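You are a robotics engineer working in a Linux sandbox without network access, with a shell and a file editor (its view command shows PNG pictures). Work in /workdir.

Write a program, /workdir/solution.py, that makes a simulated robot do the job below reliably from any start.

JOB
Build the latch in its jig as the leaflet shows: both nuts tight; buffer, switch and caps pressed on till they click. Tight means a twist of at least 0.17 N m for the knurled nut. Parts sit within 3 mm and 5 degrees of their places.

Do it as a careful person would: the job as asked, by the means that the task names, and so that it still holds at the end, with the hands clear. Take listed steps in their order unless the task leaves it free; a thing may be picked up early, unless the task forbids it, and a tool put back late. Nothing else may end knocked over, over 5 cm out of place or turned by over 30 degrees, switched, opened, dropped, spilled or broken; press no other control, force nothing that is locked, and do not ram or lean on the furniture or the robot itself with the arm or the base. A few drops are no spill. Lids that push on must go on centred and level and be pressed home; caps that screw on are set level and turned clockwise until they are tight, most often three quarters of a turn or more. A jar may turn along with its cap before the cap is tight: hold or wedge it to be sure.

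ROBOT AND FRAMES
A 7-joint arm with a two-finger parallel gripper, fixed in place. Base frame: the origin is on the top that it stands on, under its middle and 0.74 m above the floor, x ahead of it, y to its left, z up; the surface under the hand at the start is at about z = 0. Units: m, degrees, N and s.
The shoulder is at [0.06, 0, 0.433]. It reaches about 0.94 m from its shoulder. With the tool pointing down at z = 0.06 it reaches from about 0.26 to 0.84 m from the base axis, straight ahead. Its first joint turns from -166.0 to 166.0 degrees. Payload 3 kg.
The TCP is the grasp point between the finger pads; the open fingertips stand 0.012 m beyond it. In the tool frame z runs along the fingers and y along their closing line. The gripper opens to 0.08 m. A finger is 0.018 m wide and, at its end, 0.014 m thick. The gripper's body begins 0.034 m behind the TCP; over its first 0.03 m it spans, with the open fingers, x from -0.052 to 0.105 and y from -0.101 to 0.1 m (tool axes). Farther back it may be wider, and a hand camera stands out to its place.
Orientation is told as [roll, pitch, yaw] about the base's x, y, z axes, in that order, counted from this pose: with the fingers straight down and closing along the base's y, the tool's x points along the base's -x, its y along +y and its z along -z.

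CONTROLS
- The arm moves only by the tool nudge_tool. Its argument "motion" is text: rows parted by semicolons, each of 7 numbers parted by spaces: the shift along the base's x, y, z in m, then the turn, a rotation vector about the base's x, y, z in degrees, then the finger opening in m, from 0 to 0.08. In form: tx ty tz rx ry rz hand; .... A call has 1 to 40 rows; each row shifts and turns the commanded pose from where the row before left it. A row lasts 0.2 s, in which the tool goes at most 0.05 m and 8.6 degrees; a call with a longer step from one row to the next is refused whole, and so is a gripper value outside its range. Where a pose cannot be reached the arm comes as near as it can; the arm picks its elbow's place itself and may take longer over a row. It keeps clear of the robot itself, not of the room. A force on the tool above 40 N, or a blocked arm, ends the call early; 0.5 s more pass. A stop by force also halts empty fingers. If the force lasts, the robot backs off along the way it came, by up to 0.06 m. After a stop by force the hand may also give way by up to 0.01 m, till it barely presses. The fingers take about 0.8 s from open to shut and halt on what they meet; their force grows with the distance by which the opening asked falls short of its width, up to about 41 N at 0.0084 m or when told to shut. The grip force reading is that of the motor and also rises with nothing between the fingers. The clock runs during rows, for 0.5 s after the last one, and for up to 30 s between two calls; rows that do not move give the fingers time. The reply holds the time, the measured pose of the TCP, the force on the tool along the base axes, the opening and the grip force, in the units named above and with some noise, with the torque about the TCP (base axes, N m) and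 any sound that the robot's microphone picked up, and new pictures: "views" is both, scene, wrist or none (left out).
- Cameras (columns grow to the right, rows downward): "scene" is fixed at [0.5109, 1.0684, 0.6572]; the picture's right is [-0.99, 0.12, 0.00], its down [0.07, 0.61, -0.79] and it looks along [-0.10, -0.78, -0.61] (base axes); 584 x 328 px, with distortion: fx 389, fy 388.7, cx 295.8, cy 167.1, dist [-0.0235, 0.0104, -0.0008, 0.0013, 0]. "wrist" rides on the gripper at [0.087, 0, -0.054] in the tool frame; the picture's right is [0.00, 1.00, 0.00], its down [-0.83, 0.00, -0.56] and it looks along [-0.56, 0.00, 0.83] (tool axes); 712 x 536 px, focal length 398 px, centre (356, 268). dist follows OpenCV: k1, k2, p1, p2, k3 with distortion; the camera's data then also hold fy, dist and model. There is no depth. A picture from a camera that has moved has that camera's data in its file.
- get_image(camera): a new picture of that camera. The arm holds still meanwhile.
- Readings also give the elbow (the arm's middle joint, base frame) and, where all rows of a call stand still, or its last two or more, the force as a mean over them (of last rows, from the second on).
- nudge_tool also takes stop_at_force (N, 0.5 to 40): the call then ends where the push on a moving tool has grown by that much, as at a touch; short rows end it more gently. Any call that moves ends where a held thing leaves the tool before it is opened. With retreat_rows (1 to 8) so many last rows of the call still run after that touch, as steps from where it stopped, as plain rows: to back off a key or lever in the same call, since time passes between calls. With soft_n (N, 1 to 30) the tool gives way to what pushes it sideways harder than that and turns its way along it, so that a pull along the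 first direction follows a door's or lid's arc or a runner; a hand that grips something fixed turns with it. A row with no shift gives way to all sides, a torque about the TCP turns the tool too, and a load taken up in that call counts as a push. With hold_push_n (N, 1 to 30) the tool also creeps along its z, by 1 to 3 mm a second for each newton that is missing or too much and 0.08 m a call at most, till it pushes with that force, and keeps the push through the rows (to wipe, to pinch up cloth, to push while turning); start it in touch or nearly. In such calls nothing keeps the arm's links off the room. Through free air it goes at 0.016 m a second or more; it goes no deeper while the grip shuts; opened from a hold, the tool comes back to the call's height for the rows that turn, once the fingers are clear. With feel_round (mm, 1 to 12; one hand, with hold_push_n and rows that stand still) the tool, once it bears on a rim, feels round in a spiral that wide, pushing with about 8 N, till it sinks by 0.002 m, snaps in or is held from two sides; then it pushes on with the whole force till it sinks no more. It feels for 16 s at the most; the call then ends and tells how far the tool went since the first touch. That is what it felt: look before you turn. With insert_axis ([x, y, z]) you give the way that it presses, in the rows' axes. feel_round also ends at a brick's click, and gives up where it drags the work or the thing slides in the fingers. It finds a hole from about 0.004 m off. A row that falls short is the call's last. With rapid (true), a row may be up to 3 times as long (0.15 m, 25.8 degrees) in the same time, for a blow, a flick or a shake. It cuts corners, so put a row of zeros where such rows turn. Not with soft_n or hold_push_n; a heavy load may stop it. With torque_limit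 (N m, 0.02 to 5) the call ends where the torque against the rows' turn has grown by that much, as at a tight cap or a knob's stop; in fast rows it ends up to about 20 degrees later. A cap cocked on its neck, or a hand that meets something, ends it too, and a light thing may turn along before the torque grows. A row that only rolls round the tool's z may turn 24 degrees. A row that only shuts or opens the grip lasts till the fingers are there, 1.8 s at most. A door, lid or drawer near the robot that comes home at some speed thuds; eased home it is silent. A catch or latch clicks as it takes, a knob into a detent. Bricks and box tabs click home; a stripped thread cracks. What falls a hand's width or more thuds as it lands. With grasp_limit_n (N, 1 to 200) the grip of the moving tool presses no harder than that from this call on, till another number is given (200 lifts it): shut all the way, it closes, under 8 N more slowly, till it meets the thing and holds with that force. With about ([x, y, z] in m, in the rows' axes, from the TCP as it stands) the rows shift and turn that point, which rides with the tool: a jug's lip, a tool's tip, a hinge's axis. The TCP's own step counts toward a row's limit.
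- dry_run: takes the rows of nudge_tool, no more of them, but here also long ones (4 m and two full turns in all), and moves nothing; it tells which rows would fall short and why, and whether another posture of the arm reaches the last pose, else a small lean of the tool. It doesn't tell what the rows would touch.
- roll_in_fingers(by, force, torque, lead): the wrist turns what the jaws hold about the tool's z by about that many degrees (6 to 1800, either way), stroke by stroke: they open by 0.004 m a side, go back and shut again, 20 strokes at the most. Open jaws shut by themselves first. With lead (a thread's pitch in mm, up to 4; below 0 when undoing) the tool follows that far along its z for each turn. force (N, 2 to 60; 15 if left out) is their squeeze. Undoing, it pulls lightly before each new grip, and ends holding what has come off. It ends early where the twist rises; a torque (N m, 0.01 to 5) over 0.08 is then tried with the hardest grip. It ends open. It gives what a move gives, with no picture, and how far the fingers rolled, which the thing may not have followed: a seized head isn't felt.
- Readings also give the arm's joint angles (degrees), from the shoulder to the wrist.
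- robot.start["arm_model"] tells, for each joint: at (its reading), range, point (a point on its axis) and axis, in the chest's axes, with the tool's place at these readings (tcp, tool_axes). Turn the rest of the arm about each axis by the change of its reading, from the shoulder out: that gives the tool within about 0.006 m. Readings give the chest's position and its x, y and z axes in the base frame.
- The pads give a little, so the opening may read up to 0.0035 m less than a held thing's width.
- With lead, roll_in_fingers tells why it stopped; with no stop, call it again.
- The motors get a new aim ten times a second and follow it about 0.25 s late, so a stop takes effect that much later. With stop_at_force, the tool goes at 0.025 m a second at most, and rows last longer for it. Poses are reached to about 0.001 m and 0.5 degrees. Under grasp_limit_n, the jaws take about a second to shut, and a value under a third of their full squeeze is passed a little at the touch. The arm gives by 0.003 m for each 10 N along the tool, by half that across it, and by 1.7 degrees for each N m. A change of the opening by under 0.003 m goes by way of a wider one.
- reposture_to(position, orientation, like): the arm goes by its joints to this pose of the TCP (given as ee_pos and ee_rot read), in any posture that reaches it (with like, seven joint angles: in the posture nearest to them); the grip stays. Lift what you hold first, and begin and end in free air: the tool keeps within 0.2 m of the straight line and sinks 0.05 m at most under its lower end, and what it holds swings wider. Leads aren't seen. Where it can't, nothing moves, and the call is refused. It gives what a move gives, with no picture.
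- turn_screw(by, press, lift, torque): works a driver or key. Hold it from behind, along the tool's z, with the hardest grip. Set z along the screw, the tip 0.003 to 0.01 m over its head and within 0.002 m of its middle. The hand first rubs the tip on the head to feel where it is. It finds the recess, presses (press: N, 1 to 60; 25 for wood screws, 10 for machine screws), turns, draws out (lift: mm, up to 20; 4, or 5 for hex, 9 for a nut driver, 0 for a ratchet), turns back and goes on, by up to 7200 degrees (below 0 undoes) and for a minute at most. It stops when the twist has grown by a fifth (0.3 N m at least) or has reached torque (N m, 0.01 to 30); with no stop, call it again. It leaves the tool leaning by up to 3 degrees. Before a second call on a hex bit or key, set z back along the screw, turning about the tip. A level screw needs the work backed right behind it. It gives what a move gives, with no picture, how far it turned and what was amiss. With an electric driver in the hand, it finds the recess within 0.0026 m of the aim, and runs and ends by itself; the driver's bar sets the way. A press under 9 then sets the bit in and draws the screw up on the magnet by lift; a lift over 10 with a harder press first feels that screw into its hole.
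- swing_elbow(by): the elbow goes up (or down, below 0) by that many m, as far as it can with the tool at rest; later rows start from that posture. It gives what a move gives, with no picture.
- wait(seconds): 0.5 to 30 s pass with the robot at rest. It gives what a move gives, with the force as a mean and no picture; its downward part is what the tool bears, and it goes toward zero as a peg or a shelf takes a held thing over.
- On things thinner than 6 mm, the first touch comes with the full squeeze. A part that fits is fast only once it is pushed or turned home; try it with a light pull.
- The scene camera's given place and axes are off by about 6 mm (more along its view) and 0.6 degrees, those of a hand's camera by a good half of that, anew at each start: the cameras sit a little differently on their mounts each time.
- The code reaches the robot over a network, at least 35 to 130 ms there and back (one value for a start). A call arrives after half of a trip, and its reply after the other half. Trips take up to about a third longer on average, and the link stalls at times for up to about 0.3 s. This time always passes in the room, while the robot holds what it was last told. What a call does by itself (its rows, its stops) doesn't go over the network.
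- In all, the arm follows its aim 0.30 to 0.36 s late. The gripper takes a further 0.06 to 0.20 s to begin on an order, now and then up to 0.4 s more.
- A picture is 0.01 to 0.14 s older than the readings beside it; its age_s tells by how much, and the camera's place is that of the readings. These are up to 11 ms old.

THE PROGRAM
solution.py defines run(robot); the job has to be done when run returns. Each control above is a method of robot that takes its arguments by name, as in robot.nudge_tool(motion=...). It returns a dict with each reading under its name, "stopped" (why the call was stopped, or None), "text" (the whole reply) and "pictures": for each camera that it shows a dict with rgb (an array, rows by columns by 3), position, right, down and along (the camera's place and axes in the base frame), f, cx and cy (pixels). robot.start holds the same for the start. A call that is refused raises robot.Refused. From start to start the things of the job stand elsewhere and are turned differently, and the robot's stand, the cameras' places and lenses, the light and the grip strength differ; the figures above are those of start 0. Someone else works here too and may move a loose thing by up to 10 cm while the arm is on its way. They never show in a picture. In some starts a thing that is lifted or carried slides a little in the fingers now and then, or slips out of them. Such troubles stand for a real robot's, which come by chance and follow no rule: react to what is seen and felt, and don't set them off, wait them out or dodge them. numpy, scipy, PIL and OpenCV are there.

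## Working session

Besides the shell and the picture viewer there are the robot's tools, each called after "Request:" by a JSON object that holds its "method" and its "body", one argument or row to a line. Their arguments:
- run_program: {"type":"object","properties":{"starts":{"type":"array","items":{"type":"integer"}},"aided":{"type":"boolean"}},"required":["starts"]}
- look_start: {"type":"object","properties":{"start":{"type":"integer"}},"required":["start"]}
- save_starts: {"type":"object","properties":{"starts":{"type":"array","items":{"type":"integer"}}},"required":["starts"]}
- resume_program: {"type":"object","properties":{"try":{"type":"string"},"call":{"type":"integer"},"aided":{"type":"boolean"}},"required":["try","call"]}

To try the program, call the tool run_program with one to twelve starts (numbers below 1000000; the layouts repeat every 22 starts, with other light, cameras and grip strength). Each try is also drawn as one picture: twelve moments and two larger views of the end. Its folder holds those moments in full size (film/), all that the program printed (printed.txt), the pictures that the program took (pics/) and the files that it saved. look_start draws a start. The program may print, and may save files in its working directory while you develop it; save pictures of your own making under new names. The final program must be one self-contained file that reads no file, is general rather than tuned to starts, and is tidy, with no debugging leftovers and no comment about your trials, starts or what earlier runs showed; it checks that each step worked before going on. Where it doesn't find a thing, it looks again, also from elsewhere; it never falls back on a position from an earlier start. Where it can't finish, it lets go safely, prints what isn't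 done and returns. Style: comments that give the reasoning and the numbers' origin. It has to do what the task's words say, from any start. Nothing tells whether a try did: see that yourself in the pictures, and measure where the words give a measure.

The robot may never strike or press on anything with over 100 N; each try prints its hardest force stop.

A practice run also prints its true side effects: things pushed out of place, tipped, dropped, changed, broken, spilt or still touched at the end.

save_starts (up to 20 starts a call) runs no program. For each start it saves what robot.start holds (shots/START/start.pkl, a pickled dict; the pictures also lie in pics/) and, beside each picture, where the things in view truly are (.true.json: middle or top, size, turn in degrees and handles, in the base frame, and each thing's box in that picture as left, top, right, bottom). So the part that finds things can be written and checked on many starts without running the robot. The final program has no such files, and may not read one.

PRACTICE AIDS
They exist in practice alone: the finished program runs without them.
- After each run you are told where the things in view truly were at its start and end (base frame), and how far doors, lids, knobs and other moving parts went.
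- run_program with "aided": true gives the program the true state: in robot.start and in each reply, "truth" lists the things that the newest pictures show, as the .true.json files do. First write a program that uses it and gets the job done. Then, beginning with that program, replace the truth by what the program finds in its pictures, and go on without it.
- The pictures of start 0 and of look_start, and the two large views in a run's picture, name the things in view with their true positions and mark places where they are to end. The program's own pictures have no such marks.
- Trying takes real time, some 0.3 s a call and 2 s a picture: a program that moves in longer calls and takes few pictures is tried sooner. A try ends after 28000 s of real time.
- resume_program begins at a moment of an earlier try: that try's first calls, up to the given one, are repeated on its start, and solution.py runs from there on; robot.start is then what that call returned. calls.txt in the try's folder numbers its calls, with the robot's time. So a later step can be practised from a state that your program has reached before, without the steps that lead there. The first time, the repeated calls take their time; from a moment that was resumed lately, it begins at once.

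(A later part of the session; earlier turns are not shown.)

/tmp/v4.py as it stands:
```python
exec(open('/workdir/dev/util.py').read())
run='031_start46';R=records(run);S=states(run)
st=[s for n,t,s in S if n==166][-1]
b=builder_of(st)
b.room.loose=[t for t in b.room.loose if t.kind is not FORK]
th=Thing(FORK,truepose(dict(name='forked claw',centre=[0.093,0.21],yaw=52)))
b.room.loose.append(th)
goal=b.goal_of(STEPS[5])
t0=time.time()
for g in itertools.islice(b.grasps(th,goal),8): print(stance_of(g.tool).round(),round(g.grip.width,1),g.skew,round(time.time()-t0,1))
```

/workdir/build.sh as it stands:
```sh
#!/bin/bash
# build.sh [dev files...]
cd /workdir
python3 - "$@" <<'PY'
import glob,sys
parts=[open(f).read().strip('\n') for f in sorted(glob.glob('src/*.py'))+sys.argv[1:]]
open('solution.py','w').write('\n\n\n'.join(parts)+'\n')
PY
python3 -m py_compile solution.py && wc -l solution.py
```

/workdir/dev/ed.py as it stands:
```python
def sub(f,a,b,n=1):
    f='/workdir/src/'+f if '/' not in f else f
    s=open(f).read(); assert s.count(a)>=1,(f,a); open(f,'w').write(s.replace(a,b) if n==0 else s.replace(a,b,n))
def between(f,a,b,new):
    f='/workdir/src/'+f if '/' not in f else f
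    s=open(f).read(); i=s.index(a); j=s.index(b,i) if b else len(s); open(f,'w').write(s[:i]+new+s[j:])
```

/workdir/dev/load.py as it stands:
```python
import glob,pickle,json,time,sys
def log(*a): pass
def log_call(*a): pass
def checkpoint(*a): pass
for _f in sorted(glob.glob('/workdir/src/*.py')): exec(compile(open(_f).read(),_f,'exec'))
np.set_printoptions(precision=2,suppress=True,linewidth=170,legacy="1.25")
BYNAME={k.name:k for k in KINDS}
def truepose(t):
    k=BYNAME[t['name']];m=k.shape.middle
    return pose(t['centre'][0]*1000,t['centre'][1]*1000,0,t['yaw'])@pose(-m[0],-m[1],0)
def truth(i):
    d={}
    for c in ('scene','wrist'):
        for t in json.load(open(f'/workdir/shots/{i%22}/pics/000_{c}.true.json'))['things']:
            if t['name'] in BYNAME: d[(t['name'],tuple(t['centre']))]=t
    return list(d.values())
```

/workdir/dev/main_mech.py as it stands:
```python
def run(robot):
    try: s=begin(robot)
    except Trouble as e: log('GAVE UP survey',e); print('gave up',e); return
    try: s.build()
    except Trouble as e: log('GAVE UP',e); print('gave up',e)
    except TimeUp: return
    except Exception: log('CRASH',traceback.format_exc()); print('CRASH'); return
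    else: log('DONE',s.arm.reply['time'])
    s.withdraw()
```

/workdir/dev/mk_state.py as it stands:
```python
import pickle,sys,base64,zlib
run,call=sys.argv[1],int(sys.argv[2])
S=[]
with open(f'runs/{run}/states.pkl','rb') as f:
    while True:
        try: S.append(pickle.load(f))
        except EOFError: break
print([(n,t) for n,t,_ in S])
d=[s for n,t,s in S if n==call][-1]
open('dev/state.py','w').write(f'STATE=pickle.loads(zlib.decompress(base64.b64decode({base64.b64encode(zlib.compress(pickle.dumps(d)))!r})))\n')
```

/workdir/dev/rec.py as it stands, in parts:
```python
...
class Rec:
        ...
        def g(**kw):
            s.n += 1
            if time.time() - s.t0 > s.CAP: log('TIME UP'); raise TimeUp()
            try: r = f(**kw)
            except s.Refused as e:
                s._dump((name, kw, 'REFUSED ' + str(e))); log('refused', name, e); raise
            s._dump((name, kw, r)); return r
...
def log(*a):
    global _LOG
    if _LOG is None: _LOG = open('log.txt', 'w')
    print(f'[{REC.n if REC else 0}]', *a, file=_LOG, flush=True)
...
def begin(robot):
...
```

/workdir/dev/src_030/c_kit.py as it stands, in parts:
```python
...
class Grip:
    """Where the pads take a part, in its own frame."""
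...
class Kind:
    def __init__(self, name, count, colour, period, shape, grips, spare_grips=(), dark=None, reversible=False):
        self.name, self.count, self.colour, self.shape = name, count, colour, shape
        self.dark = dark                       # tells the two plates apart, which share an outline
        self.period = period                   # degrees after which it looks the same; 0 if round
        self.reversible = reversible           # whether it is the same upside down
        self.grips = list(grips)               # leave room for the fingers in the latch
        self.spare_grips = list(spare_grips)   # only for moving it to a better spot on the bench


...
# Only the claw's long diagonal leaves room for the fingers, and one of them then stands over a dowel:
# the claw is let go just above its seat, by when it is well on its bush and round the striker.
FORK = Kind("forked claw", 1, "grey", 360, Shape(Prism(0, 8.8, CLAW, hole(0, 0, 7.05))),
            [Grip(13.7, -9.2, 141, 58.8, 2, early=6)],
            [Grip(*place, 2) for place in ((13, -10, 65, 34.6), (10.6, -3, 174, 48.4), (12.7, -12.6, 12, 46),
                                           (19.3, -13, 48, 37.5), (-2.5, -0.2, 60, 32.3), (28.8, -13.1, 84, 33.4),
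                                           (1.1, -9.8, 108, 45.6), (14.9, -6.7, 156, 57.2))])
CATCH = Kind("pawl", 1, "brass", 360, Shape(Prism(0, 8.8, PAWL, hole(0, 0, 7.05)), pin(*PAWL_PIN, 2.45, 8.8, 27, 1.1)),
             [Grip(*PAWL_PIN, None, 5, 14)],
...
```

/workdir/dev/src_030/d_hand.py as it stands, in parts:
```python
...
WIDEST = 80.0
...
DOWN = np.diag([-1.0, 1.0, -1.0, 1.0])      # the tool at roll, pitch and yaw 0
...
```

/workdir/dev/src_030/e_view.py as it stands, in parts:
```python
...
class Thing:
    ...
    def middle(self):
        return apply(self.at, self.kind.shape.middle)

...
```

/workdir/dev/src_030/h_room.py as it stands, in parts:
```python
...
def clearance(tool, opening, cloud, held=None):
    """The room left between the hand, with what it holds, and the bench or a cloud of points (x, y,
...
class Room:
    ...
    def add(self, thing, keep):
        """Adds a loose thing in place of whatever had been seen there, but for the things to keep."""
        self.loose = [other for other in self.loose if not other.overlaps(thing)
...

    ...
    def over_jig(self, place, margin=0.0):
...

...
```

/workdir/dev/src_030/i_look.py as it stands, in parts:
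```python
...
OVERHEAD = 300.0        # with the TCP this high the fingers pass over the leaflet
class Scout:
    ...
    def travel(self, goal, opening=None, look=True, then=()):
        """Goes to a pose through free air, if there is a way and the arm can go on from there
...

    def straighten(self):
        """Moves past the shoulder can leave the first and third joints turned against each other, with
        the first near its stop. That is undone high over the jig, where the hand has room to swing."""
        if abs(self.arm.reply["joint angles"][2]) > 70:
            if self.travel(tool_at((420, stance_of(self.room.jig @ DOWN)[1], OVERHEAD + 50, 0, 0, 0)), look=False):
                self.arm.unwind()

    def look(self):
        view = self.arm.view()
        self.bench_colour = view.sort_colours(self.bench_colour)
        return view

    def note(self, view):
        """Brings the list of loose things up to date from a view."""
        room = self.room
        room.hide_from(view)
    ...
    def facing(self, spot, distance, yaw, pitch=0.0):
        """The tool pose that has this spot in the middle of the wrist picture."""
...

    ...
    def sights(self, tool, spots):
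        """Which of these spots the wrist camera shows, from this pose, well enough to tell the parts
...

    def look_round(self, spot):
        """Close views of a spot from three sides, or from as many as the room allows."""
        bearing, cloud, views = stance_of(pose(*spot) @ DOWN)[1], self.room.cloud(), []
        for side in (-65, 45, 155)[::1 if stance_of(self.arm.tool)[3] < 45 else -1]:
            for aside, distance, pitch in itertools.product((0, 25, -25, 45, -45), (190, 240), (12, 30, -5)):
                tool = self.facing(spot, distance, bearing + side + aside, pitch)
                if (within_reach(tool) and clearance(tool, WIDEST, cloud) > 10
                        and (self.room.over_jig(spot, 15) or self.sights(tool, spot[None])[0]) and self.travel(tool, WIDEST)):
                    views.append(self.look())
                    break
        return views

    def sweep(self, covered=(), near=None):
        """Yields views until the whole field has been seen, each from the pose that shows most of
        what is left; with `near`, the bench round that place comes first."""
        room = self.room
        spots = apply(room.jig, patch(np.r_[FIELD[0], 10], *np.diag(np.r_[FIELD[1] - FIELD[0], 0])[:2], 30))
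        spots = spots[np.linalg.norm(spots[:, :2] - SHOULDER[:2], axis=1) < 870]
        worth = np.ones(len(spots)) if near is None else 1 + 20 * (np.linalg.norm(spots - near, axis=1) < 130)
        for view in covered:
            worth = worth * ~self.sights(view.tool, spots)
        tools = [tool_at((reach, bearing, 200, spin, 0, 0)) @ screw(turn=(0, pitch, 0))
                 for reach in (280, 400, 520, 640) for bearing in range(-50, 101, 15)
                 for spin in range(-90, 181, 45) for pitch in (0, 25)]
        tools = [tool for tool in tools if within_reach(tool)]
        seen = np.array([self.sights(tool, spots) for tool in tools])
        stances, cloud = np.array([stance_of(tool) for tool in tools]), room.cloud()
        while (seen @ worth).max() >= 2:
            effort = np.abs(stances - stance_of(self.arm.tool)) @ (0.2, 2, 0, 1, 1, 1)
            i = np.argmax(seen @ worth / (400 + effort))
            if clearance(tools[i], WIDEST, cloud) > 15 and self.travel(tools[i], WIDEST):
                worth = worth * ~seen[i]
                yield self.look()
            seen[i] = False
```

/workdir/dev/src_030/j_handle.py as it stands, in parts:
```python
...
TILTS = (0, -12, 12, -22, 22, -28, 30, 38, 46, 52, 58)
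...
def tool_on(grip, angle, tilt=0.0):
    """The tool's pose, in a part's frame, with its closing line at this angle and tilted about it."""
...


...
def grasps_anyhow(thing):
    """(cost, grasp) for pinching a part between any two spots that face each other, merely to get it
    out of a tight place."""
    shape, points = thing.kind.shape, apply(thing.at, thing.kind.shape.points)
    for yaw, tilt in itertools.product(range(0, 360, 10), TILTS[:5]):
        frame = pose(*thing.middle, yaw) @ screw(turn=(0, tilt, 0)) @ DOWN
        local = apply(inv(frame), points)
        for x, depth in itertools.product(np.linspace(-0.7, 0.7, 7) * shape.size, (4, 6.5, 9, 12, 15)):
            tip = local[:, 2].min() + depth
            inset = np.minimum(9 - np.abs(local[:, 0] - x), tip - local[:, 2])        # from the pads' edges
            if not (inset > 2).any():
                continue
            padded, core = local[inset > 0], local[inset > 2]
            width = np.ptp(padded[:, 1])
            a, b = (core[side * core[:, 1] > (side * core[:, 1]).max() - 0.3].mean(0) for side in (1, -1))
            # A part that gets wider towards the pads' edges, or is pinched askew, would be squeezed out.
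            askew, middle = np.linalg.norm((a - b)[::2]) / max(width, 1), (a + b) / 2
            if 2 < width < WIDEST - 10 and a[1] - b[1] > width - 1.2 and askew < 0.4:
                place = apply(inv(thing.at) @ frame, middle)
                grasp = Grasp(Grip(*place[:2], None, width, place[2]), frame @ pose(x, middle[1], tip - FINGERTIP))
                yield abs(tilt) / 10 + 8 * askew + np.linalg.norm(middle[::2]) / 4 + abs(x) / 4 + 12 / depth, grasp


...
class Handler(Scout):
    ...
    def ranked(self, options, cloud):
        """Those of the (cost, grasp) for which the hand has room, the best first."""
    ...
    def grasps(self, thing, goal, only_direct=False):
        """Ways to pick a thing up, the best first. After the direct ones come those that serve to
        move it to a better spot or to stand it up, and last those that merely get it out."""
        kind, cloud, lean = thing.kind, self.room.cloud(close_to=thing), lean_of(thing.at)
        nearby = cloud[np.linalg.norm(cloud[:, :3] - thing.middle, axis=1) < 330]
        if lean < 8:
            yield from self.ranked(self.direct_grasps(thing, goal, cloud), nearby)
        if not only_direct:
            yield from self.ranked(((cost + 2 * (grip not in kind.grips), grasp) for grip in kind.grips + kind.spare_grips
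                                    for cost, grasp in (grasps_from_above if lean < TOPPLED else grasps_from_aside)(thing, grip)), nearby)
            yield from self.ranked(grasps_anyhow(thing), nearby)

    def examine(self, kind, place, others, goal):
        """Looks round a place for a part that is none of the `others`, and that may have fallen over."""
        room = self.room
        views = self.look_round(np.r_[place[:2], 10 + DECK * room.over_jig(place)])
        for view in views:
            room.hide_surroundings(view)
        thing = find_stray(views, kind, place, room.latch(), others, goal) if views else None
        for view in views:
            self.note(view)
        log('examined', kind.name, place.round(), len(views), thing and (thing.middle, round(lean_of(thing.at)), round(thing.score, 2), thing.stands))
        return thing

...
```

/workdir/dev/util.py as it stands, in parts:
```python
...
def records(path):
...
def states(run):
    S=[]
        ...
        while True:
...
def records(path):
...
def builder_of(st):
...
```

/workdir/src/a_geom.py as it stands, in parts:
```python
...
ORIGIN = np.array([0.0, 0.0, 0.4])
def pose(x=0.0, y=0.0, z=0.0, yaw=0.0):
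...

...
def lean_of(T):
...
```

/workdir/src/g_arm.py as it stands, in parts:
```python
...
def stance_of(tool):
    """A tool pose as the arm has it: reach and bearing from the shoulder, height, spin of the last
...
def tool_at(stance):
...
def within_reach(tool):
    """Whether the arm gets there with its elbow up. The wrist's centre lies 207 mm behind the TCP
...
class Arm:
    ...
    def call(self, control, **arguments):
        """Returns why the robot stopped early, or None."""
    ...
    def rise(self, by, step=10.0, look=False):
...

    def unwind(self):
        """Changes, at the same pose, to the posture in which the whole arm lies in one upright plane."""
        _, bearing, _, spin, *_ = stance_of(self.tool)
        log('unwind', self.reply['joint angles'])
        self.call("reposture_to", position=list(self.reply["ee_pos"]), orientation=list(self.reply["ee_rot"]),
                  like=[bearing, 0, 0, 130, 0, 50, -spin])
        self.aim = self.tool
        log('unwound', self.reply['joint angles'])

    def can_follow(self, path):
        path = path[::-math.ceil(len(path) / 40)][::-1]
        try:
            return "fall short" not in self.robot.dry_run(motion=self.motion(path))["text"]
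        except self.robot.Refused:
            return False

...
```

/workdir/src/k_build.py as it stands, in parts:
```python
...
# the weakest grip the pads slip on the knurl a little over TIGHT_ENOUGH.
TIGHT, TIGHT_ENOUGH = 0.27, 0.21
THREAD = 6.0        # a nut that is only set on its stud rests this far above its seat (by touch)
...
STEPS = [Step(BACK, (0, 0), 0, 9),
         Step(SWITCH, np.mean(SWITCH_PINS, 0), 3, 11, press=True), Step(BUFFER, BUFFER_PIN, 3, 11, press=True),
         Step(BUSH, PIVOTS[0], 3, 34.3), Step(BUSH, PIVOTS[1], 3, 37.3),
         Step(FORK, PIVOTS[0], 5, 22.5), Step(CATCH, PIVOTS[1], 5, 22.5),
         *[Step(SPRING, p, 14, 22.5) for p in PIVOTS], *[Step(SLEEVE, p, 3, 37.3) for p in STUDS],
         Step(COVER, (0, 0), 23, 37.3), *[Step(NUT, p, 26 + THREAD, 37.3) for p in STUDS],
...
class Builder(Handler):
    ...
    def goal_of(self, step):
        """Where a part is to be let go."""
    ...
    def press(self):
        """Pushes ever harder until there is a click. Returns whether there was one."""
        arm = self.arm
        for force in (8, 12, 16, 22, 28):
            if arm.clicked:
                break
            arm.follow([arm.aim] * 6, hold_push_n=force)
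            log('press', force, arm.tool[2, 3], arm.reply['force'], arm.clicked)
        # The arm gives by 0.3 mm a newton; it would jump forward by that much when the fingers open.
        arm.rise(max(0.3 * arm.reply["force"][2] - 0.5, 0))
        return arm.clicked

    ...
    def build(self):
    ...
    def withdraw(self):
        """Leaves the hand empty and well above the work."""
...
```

```bash
cd /workdir; python3 - <<'EOF'
exec(open('dev/ed.py').read())
between('i_look.py','    def straighten(self):','    def look(self):','''    def straighten(self):
        """Moves past the shoulder can leave the first and third joints turned against each other, and
        moves with the hand in line with the forearm can leave the wrist turned over; either way a joint
        is then near its stop. That is undone high over the jig, where the hand has room to swing."""
        arm = self.arm
        _, _, upper_arm, _, forearm, *_ = arm.reply["joint angles"]
        if abs(upper_arm) > 70 or abs(forearm) > 110:
            place = (420, stance_of(self.room.jig @ DOWN)[1], OVERHEAD + 50)
            # A wrist that is turned over only gets up there with the fingers pointing outward.
            for inward, spin in itertools.product((0, -30, -55), (0, stance_of(arm.tool)[3])):
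                if self.travel(tool_at((*place, spin, 0, inward)), look=False):
                    arm.unwind(tool_at((*place, 0, 0, 0)))
                    break

''')
between('g_arm.py','    def unwind(self):','    def can_follow','''    def unwind(self, tool):
        """Goes to a pose in the posture in which the whole arm lies in one upright plane."""
        _, bearing, _, spin, *_ = stance_of(tool)
        log('unwind', self.reply['joint angles'], stance_of(self.tool))
        self.call("reposture_to", position=((tool[:3, 3] + ORIGIN) / 1000).tolist(),
                  orientation=Rotation.from_matrix((tool @ DOWN)[:3, :3]).as_euler("xyz", degrees=True).tolist(),
                  like=[bearing, 0, 0, 130, 0, 50, -spin])
        self.aim = self.tool
        log('unwound', self.reply['joint angles'], stance_of(self.tool))

''')
between('i_look.py','    def look_round(self, spot):','    def sweep(','''    def look_round(self, spot):
        """Close views of a spot from three sides. Next to the robot's stand they all come from outside it."""
        bearing, cloud, views = stance_of(pose(*spot) @ DOWN)[1], self.room.cloud(), {}
        for side in (-65, 45, 155)[::1 if stance_of(self.arm.tool)[3] < 45 else -1] + (120, 190):
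            for aside, distance, pitch in itertools.product((0, 25, -25, 45, -45), (190, 240, 290), (12, 30, -5, -17)):
                tool = self.facing(spot, distance, bearing + side + aside, pitch)
                if (len(views) < 3 and all(abs(side + aside - other) > 30 for other in views)
                        and within_reach(tool) and clearance(tool, WIDEST, cloud) > 10
                        and (self.room.over_jig(spot, 15) or self.sights(tool, spot[None])[0]) and self.travel(tool, WIDEST)):
                    views[side + aside] = self.look()
                    break
        return list(views.values())

''')
sub('j_handle.py','''        """Looks round a place for a part that is none of the `others`, and that may have fallen over."""
        room = self.room
''','''        """Looks round a place for a part that is none of the `others`, and that may have fallen over."""
        room = self.room
        self.straighten()
''')
sub('k_build.py','''        arm.rise(max(0.3 * arm.reply["force"][2] - 0.5, 0))''','''        # A light push is kept, as even half a millimetre of lift can pull the part off its catch.
        arm.rise(0.3 * arm.reply["force"][2] - 1)''')
sub('k_build.py','TIGHT, TIGHT_ENOUGH = 0.27, 0.21','TIGHT, TIGHT_ENOUGH = 0.27, 0.195')
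between('c_kit.py','''            [Grip(*place, 2) for place in ((13, -10, 65''','CATCH = Kind','''            [Grip(*place, 2) for place in ((17.2, -11.7, 72, 33.6), (7.6, -6.5, 54, 31.9), (10.6, -2.7, 174, 48.4),
                                           (10.2, -4.1, 18, 44.6), (8.1, -7.5, 100, 44.8))])
''')
sub('c_kit.py','''# the claw is let go just above its seat, by when it is well on its bush and round the striker.
''','''# the claw is let go just above its seat, by when it is well on its bush and round the striker.
# Its spare grips are between sides that face each other, as the domed pads squeeze a taper out.
''')
sub('c_kit.py','''# only for moving it to a better spot on the bench''','''# only for moving it to a better spot on the bench; the surest first''')
sub('j_handle.py','''            yield from self.ranked(((cost + 2 * (grip not in kind.grips), grasp) for grip in kind.grips + kind.spare_grips
''','''            yield from self.ranked(((cost + rank, grasp) for rank, grip in enumerate(kind.grips + kind.spare_grips)
''')
sub('j_handle.py','itertools.product(range(0, 360, 10), TILTS[:5])','itertools.product(range(0, 360, 10), TILTS)')
EOF
cat > /tmp/v7.py <<'EOF'
exec(open('/workdir/dev/util.py').read())
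import glob
seen=set()
for run in sorted(glob.glob('runs/03[01]_*')+glob.glob('runs/029_*')+glob.glob('runs/021_*'))[::-1]:
    run=run[5:];lay=int(run.split('start')[1])%22
    if lay in seen: continue
    try: S=[s for n,t,s in states(run) if t=='flanged bush']
    except Exception: continue
    if len(S)<2: continue
    seen.add(lay);b=builder_of(S[1]);th=max([t for t in b.room.loose if t.kind is FORK],key=lambda t:t.score)
    t0=time.time();G=list(itertools.islice(b.grasps(th,b.goal_of(STEPS[5])),3))
    print(lay,th.middle.round(),[(g.direct,round(g.grip.width,1),round(lean_of(g.tool@DOWN))) for g in G],round(time.time()-t0,1))
EOF
OMP_NUM_THREADS=1 python3 /tmp/v7.py; OMP_NUM_THREADS=1 python3 /tmp/v4.py
```

```text
18 [363.  46.   4.] [(False, 58.8, 0), (False, 33.6, 12), (False, 58.8, 12)] 0.8
17 [483. -95.   4.] [(True, 58.8, 0), (False, 58.8, 0), (False, 58.8, 12)] 0.4
16 [ 371. -367.    4.] [(False, 58.8, 0), (False, 58.8, 12), (False, 58.8, 12)] 0.6
15 [272. 222.   4.] [(True, 58.8, 0), (False, 58.8, 0), (False, 58.8, 12)] 0.8
14 [517.  74.   4.] [(True, 58.8, 0), (False, 58.8, 0), (False, 58.8, 0)] 0.8
13 [648. 124.   4.] [(False, 58.8, 0), (False, 58.8, 12), (False, 58.8, 12)] 0.7
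12 [313. 323.   4.] [(False, 58.8, 0), (False, 33.6, 12), (False, 58.8, 12)] 0.5
2 [150. 229.   4.] [(False, 58.8, 52), (False, 33.6, 52), (False, 48.4, 52)] 0.3
6 [299.  73.   4.] [(False, 58.8, 12), (False, 58.8, 22), (False, 58.8, 30)] 0.9
11 [201. 253.   4.] [(True, 58.8, 0), (False, 58.8, 0), (False, 48.4, 0)] 0.7
10 [586.  20.   4.] [(True, 58.8, 0), (True, 58.8, 0), (False, 58.8, 0)] 0.8
9 [364.  66.   4.] [(True, 58.8, 0), (True, 58.8, 0), (False, 58.8, 0)] 0.9
4 [675. 247.   4.] [(True, 58.8, 0), (False, 58.8, 0), (False, 58.8, 12)] 0.7
1 [216. 250.   4.] [(False, 33.6, 12), (False, 58.8, 22), (False, 33.6, 22)] 0.8
0 [632. 283.   4.] [(True, 58.8, 0), (False, 58.8, 0), (False, 58.8, 12)] 0.7
21 [504. 350.   4.] [(False, 58.8, 0), (False, 58.8, 12), (False, 58.8, 12)] 0.8
19 [223. -89.   4.] [(False, 33.6, 38), (False, 33.6, 46), (False, 33.6, 46)] 0.3
3 [147. 239.   4.] [(False, 48.4, 46), (False, 31.9, 46), (False, 48.4, 46)] 0.5
```

```bash
cd /workdir; cat > /tmp/v8.py <<'EOF'
exec(open('/workdir/dev/util.py').read())
run='031_start46';S=states(run)
st=[s for n,t,s in S if n==166][-1]
b=builder_of(st)
b.room.loose=[]
cloud=b.room.cloud()
for tilt in (46,52,58,62,66):
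    for z in (2,4.5):
        g=Grip(0,0,90,30,z)
        ok=[y for y in range(260,180,-1) if clearance(pose(93,y,0,0)@tool_on(g,180,tilt),38,cloud)>0]
        t=pose(93,min(ok,default=0),0,0)@tool_on(g,180,tilt)
        print(tilt,z,min(ok,default=None),stance_of(t).round(),within_reach(t))
EOF
OMP_NUM_THREADS=1 python3 /tmp/v8.py; python3 dev/mk_state.py 031_start46 166; cat > dev/main_until.py <<'EOF'
def run(robot):
    global STEPS
    s=begin(robot)
    STEPS=STEPS[:s.done+UNTIL]
    try: s.build()
    except Trouble as e: log('GAVE UP',e); print('gave up',e)
    except Exception: log('CRASH',traceback.format_exc()); print('CRASH'); return
    else: log('DONE',s.arm.reply['time'])
    s.withdraw()
UNTIL=1
EOF
./build.sh dev/rec.py dev/state.py dev/main_until.py
```

```text
46 2 237 [242.  82.  17.   8.  -6.  46.] True
46 4.5 207 [212.  81.  19.   9.  -7.  45.] True
52 2 None [ 33.   7.  16.  83. -52.   6.] False
52 4.5 196 [203.  81.  19.   9.  -8.  51.] True
58 2 None [ 33.   9.  16.  81. -57.   9.] False
58 4.5 None [ 33.   9.  18.  81. -57.   9.] False
62 2 None [ 34.  11.  16.  79. -61.  12.] False
62 4.5 None [ 34.  11.  18.  79. -61.  12.] False
66 2 None [ 34.  12.  15.  78. -64.  14.] False
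66 4.5 None [ 34.  12.  18.  78. -64.  14.] False
[(53, 'survey'), (65, 'seat back plate'), (68, 'back plate'), (81, 'seat sensor switch'), (85, 'sensor switch'), (95, 'trouble'), (110, 'trouble'), (130, 'seat rubber buffer'), (136, 'rubber buffer'), (147, 'seat flanged bush'), (150, 'flanged bush'), (161, 'seat flanged bush'), (166, 'flanged bush'), (243, 'trouble'), (246, 'trouble'), (249, 'trouble'), (252, 'trouble'), (255, 'trouble'), (258, 'trouble'), (261, 'trouble'), (264, 'trouble')]
2268 solution.py
```

Request:
{"method": "resume_program", "body": {
  "try": "031_start46",
  "call": 166
}}

```text
start 46: the program ran to its end; ended at 448 s after 54 calls; force stops 0; side effects: none; picture: runs/032_start46/film.png
truly, at the start (base frame, m): back plate middle [0.793, 0.396, 0.019], turned 132.0 degrees; forked claw middle [0.15, 0.23, 0.005], turned 23.0 degrees; pawl middle [0.179, -0.083, 0.014], turned -67.0 degrees; flanged bush middle [0.486, 0.4, 0.01], turned -152.0 degrees; coil spring middle [0.27, 0.162, 0.004], turned -96.0 degrees; spacer sleeve middle [0.394, 0.118, 0.01], turned 129.0 degrees; flanged bush middle [0.703, 0.336, 0.01], turned -148.0 degrees; coil spring middle [0.344, 0.126, 0.004], turned -130.0 degrees; spacer sleeve middle [0.46, 0.338, 0.01], turned 97.0 degrees; cover plate middle [0.406, 0.007, 0.01], turned 61.0 degrees; release lever middle [0.379, -0.152, 0.011], turned 14.0 degrees; rubber buffer middle [0.341, 0.322, 0.008], turned -168.0 degrees; sensor switch middle [0.533, 0.492, 0.008], turned -115.0 degrees; knurled nut middle [0.368, 0.268, 0.008], turned -3.0 degrees; push cap middle [0.643, 0.238, 0.007], turned 138.0 degrees; knurled nut middle [0.284, 0.276, 0.008], turned -80.0 degrees
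truly, at the end (base frame, m): back plate middle [0.481, 0.226, 0.039], turned -135.0 degrees; forked claw middle [0.488, 0.241, 0.029], turned -135.0 degrees; pawl middle [0.179, -0.083, 0.014], turned -67.0 degrees; flanged bush middle [0.502, 0.244, 0.033], turned -23.0 degrees; coil spring middle [0.27, 0.162, 0.004], turned -96.0 degrees; spacer sleeve middle [0.394, 0.118, 0.01], turned 129.0 degrees; flanged bush middle [0.464, 0.201, 0.033], turned -127.0 degrees; coil spring middle [0.344, 0.126, 0.004], turned -130.0 degrees; spacer sleeve middle [0.46, 0.338, 0.01], turned 97.0 degrees; cover plate middle [0.406, 0.007, 0.01], turned 61.0 degrees; rubber buffer middle [0.496, 0.217, 0.031], turned -122.0 degrees; sensor switch middle [0.509, 0.278, 0.031], turned -135.0 degrees; knurled nut middle [0.368, 0.268, 0.008], turned -3.0 degrees; push cap middle [0.643, 0.238, 0.007], turned 138.0 degrees; knurled nut middle [0.284, 0.276, 0.008], turned -80.0 degrees; push cap middle [0.316, 0.051, 0.007], turned -92.0 degrees
```

```bash
cd /workdir; cut -c1-190 runs/032_start46/log.txt; python3 dev/mk_state.py 031_start58 539 >/dev/null; ./build.sh dev/rec.py dev/state.py dev/main_mech.py
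```

```text
[2] approach forked claw False False [250.25  68.12  18.98   6.31  -5.71  51.69] 58.8 66.8 [77.8, 40.3, -6.0, 130.4, 1.7, 61.4, -4.6]
[2]   seen forked claw [ 0.32 -0.43  0.  ] [ 0.    0.   -0.15] 0.84
[4] approach forked claw True False [249.96  68.01  18.98   6.27  -5.68  51.69] 58.8 66.8 [77.2, 42.8, -5.4, 134.9, 1.7, 54.3, -4.7]
[4]   seen forked claw [ 0.16  0.11 -0.  ] [-0.    0.   -0.22] 0.85
[6] shut 58.7 58.8 26.3 [-0.6, 0.7, -0.2] middle [-8.56  1.84 10.99] moved [ 1.24 -0.04 -0.  ] [-0.    0.   -0.13] 0.78
[9]    stopped: stopped in row 5: the held thing left the tool; the commanded pose is now the measured one
[9] TROUBLE a part slipped out of the fingers [200.8 295.7  49.4] 0.0 
[9] checkpoint trouble
[17]   stray forked claw (array([488.17, 240.77,  29.4 ]), 0, 0.0)
[17]   stray forked claw (array([179.25, 261.81,   4.01]), 0, 0.68)
[17] examined forked claw [200. 296.  50.] 3 (array([179.35, 261.84,   4.4 ]), 0, 0.68, True)
[20] approach forked claw False False [285.55  65.39  15.61 112.91  11.05   4.67] 58.8 66.8 [28.3, 28.7, 14.6, 162.0, -42.4, -1.9, -94.4]
[20]   seen forked claw [-0.03  0.28  0.  ] [-0.   -0.   -0.13] 0.7
[22] approach forked claw True False [285.79  65.42  15.61 112.75  11.07   4.64] 58.8 66.8 [44.7, 39.4, 1.7, 157.5, -41.0, -11.9, -92.6]
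[22]   seen forked claw [-0.92 -0.03  0.  ] [ 0.    0.   -0.24] 0.66
[24] shut 58.7 58.8 25.9 [0.2, 0.9, 0.7] middle [ 2.66 -2.39 11.51] moved [0.27 0.27 0.  ] [ 0.   -0.   -0.02] 0.56
[27]   grip 58.7 [0. 0. 0.] moved [ 0.19  0.05 -0.11] [0.14 0.2  0.17] 0.94
[29] aside forked claw lean 0 [468.56  58.67  16.14 119.49  10.36   5.85] [0.37 0.66 0.46] [0.1, 0.6, 1.0]
[34] approach forked claw False True [468.72  58.67  14.   119.17   0.     0.  ] 58.8 66.8 [35.8, 35.3, 15.6, 135.5, -41.7, 13.4, -88.2]
[34]   seen forked claw [ 0.5   0.22 -0.  ] [ 0.   -0.    0.39] 0.74
[36] approach forked claw True True [469.17  58.63  14.   119.6   -0.    -0.  ] 58.8 66.8 [41.4, 43.4, 9.3, 130.7, -46.1, 8.8, -84.3]
[36]   seen forked claw [-0.37  0.28  0.  ] [ 0.   -0.   -0.31] 0.67
[38] shut 58.7 58.8 25.8 [0.1, 1.1, -0.4] middle [ 0.08 -2.38  8.61] moved [-0.06 -1.4  -0.  ] [ 0.   -0.   -0.14] 0.59
[41]   grip 58.7 [0.  0.  0.9] moved [ 0.04  0.09 -0.09] [0.16 0.77 0.26] 0.89
[41]   plate [0.04 0.52] -0.05 0.49 608
[41] over [489.16  29.47  37.92  66.83   0.63  -0.17] early 6.0 room 2.5 [21.5, 34.2, 5.3, 134.4, -15.2, 11.9, -55.3]
[43] seat err [ 1.44  1.04 17.88] [-0.2  -0.42  0.19] [-0.6, 0.1, 0.0] height 18.0
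[43] checkpoint seat forked claw
[44]   grip 58.7 [0. 0. 0.] moved [ 0.35 -0.07 -0.22] [-0.11  0.13  0.01] 0.71
[45]    stopped: stopped in row 3: it sank and bears again, or is held from two sides; the commanded pose is now the measured one
[45] felt err (tool axes) [-0.46  0.12 -0.17] height 1.6
[46] centred [-0.4  -0.68 -2.88] [0.8, -1.3, 0.6]
[49] placed forked claw [-0.62  0.05] 2.44 like 0.58 443.3
[49] checkpoint forked claw
[49] DONE 443.3
2267 solution.py
```

Request:
{"method": "resume_program", "body": {
  "try": "031_start58",
  "call": 539
}}

```text
start 58: the program ran to its end; ended at 1189 s after 166 calls; force stops 0; side effects: none; picture: runs/033_start58/film.png
truly, at the start (base frame, m): back plate middle [0.288, 0.321, 0.019], turned 17.0 degrees; forked claw middle [0.517, 0.074, 0.005], turned -71.0 degrees; pawl middle [0.711, 0.054, 0.014], turned 27.0 degrees; flanged bush middle [0.302, 0.178, 0.01], turned -127.0 degrees; coil spring middle [0.629, 0.198, 0.004], turned 73.0 degrees; spacer sleeve middle [0.448, 0.133, 0.01], turned 73.0 degrees; flanged bush middle [0.392, 0.102, 0.01], turned 141.0 degrees; coil spring middle [0.4, 0.182, 0.004], turned -145.0 degrees; spacer sleeve middle [0.559, 0.165, 0.01], turned 98.0 degrees; cover plate middle [0.721, 0.326, 0.01], turned -22.0 degrees; release lever middle [0.763, 0.166, 0.011], turned -69.0 degrees; rubber buffer middle [0.26, 0.035, 0.008], turned -77.0 degrees; sensor switch middle [0.563, 0.363, 0.008], turned -140.0 degrees; knurled nut middle [0.6, 0.078, 0.008], turned -154.0 degrees; push cap middle [0.691, 0.16, 0.007], turned 115.0 degrees; knurled nut middle [0.862, 0.249, 0.008], turned 174.0 degrees
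truly, at the end (base frame, m): back plate middle [0.5, 0.28, 0.039], turned 0.0 degrees; forked claw middle [0.484, 0.274, 0.029], turned 0.0 degrees; pawl middle [0.526, 0.281, 0.039], turned 0.0 degrees; cover plate middle [0.5, 0.28, 0.053], turned -1.0 degrees; release lever middle [0.537, 0.294, 0.056], turned -1.0 degrees; knurled nut middle [0.56, 0.266, 0.053], turned -160.0 degrees; push cap middle [0.53, 0.286, 0.057], turned 110.0 degrees; knurled nut middle [0.439, 0.289, 0.053], turned 164.0 degrees; push cap middle [0.472, 0.282, 0.054], turned -151.0 degrees; leaflet middle [0.4, 0.584, 0.133], turned 15.0 degrees
```

```bash
cd /workdir; head -8 runs/033_start58/log.txt | cut -c1-190; grep -E "TROUBLE|heard|placed|twists|DONE" runs/033_start58/log.txt | cut -c1-150; cat > /tmp/v9.py <<'EOF'
exec(open('/workdir/dev/util.py').read())
R=records('033_start58')
for i in range(1,22):
    n,kw,r=R[i]; print(i,n,r.get('joint angles'),r.get('ee_pos'),r.get('force'),r['text'][:130] if n in('dry_run','reposture_to') else '')
EOF
OMP_NUM_THREADS=1 python3 /tmp/v9.py; ./build.sh dev/rec.py dev/main_mech.py
```

```text
[8] unwind [134.0, 21.9, -118.8, 144.4, -118.4, -29.6, 114.6] [420.56  32.47 349.6    0.49  -0.2  -29.8 ]
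[9] unwound [26.8, -15.6, 5.6, 148.6, 2.1, 46.9, -1.8] [419.59  32.44 349.8    0.16   0.     0.  ]
[11] approach knurled nut False True [546.13   8.19  21.     1.81   0.    -0.  ] 24 32.0 [10.5, 38.0, -2.0, 123.6, 3.5, 18.8, -4.3]
[11]   seen knurled nut [-0.31 -0.36 -0.  ] [-0.  0.  0.] 0.76
[13] approach knurled nut True True [545.77   8.16  21.     1.84  -0.     0.  ] 24 32.0 [9.9, 45.7, -1.1, 120.1, 3.8, 14.1, -4.5]
[13]   seen knurled nut [-0.02 -0.13 -0.  ] [ 0.  0. -0.] 0.69
[15] shut 23.3 24 39.0 [-0.6, 0.0, 0.1] middle [ 1.13  0.06 14.38] moved [ 0.04  0.85 -0.  ] [-0.  0.  0.] 0.74
[18]   grip 23.3 [0.   0.25 0.  ] moved [ 0.01 -0.05  0.08] [-0.16  0.17 -0.  ] 0.76
[23] placed knurled nut [0.19 0.03] 19.85 like 0.74 927.9
[105]    twists 0.277 39.2 [9, 11, 12, 15, 15, 14, 20, 23, 19, 19, 25, 26, 32]
[123] placed release lever [ 0.25 -0.06] -0.11 like 0.8 1115.3
[138]    heard: snap
[142] placed push cap [-0.21  0.31] -10.13 like 0.8 1150.9
[156]    heard: snap
[160] placed push cap [0.15 0.23] -5.01 like 0.8 1183.8
[160] DONE 1183.8
1 dry_run None None None would fall short: row 3, 5, 7, 9, 11, 13, 14, 15, 16, 17, 18, 19, 20 (row 3: joint 5, 6 at its end (1 is at the shoulder); short b
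2 dry_run None None None would fall short: row 1, 5, 7, 9, 11, 13, 15, 16, 18, 19, 20, 21, 22 (row 1: joint 5, 6 at its end (1 is at the shoulder); short b
3 dry_run None None None would fall short: row 1, 2, 3, 7, 10, 12, 14, 16, 18, 20, 21, 22, 23, 24 (row 1: joint 5, 6 at its end (1 is at the shoulder); sho
4 dry_run None None None would fall short: row 1, 2, 3, 4, 5, 6, 7, 8 (row 1: joint 5, 6 at its end (1 is at the shoulder); short by 0.012 m and 1.0 degree
5 dry_run None None None would fall short: row 1, 3, 4, 5, 6, 7, 8, 9 (row 1: joint 5, 6 at its end (1 is at the shoulder); short by 0.013 m and 1.0 degree
6 dry_run None None None would fall short: row 1, 2, 3, 5, 6, 7, 8, 9, 10 (row 1: joint 5, 6 at its end (1 is at the shoulder); short by 0.013 m and 1.0 de
7 dry_run None None None every row is in reach
8 nudge_tool [134.0, 21.9, -118.8, 144.4, -118.4, -29.6, 114.6] [0.4148, 0.2258, 0.35] [-0.2, -1.1, 0.1] 
9 reposture_to [26.8, -15.6, 5.6, 148.6, 2.1, 46.9, -1.8] [0.4141, 0.2251, 0.3502] [0.0, 0.1, 0.4] time: 902.5
ee_pos: [0.4141, 0.2251, 0.3502]
ee_rot: [0.0, 0.0, 32.6]
force: [0.0, 0.1, 0.4]
wrist_torque: [0.03, -0.02, -0.01]
gr
10 dry_run None None None every row is in reach
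11 nudge_tool [10.5, 38.0, -2.0, 123.6, 3.5, 18.8, -4.3] [0.6004, 0.0761, 0.0856] [-0.3, -0.1, 0.2] 
12 dry_run None None None every row is in reach
13 nudge_tool [9.9, 45.7, -1.1, 120.1, 3.8, 14.1, -4.5] [0.6007, 0.0784, 0.0356] [0.4, -0.3, 0.0] 
14 nudge_tool [9.8, 47.9, -1.0, 118.8, 3.8, 13.3, -4.6] [0.6012, 0.0784, 0.0225] [0.2, 0.0, -0.1] 
15 nudge_tool [9.8, 47.9, -1.0, 118.8, 3.8, 13.3, -4.6] [0.6012, 0.0783, 0.0224] [-0.6, 0.0, 0.1] 
16 nudge_tool [10.0, 43.0, -1.3, 121.5, 3.7, 15.4, -4.4] [0.6001, 0.0781, 0.0525] [0.2, 0.3, -0.3] 
17 dry_run None None None every row is in reach
18 nudge_tool [26.4, 38.3, 1.3, 119.7, -2.4, 22.0, 0.1] [0.5631, 0.2662, 0.0978] [-0.5, 0.3, -0.2] 
19 nudge_tool [26.7, 40.1, 1.2, 119.4, -2.5, 20.4, 0.4] [0.5595, 0.2667, 0.0835] [0.8, 0.0, 1.2] 
20 nudge_tool [26.6, 41.6, 1.2, 118.6, -2.6, 19.7, 0.4] [0.5605, 0.2667, 0.0743] [0.0, -0.1, 0.1] 
21 nudge_tool [26.6, 41.6, 1.2, 118.6, -2.6, 19.7, 0.4] [0.5605, 0.2667, 0.0743] [0.0, 0.6, -0.7] 
2264 solution.py
```

```bash
cd /workdir; python3 - <<'EOF'
exec(open('dev/ed.py').read())
sub('i_look.py','itertools.product((0, -30, -55), (0, stance_of(arm.tool)[3]))','itertools.product((0, -30, -55), (stance_of(arm.tool)[3], 0))')
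EOF
./build.sh dev/rec.py dev/main_mech.py
cat > dev/sum.sh <<'EOF'
#!/bin/bash
cd /workdir; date
for d in runs/$1_start*; do echo "== $d snaps $(grep -c 'heard: snap' $d/log.txt) asides $(grep -c ' aside ' $d/log.txt)"; grep -E "TROUBLE|MISSED|pop|crack|CRASH|twists|DONE|GAVE|examined|unwind|again|stopped: .*(40 N|blocked)" $d/log.txt | sed -E 's/(twists [0-9.]+ [0-9.]+).*/\1/' | cut -c1-170; done
EOF
chmod +x dev/sum.sh
```

```text
2264 solution.py
```

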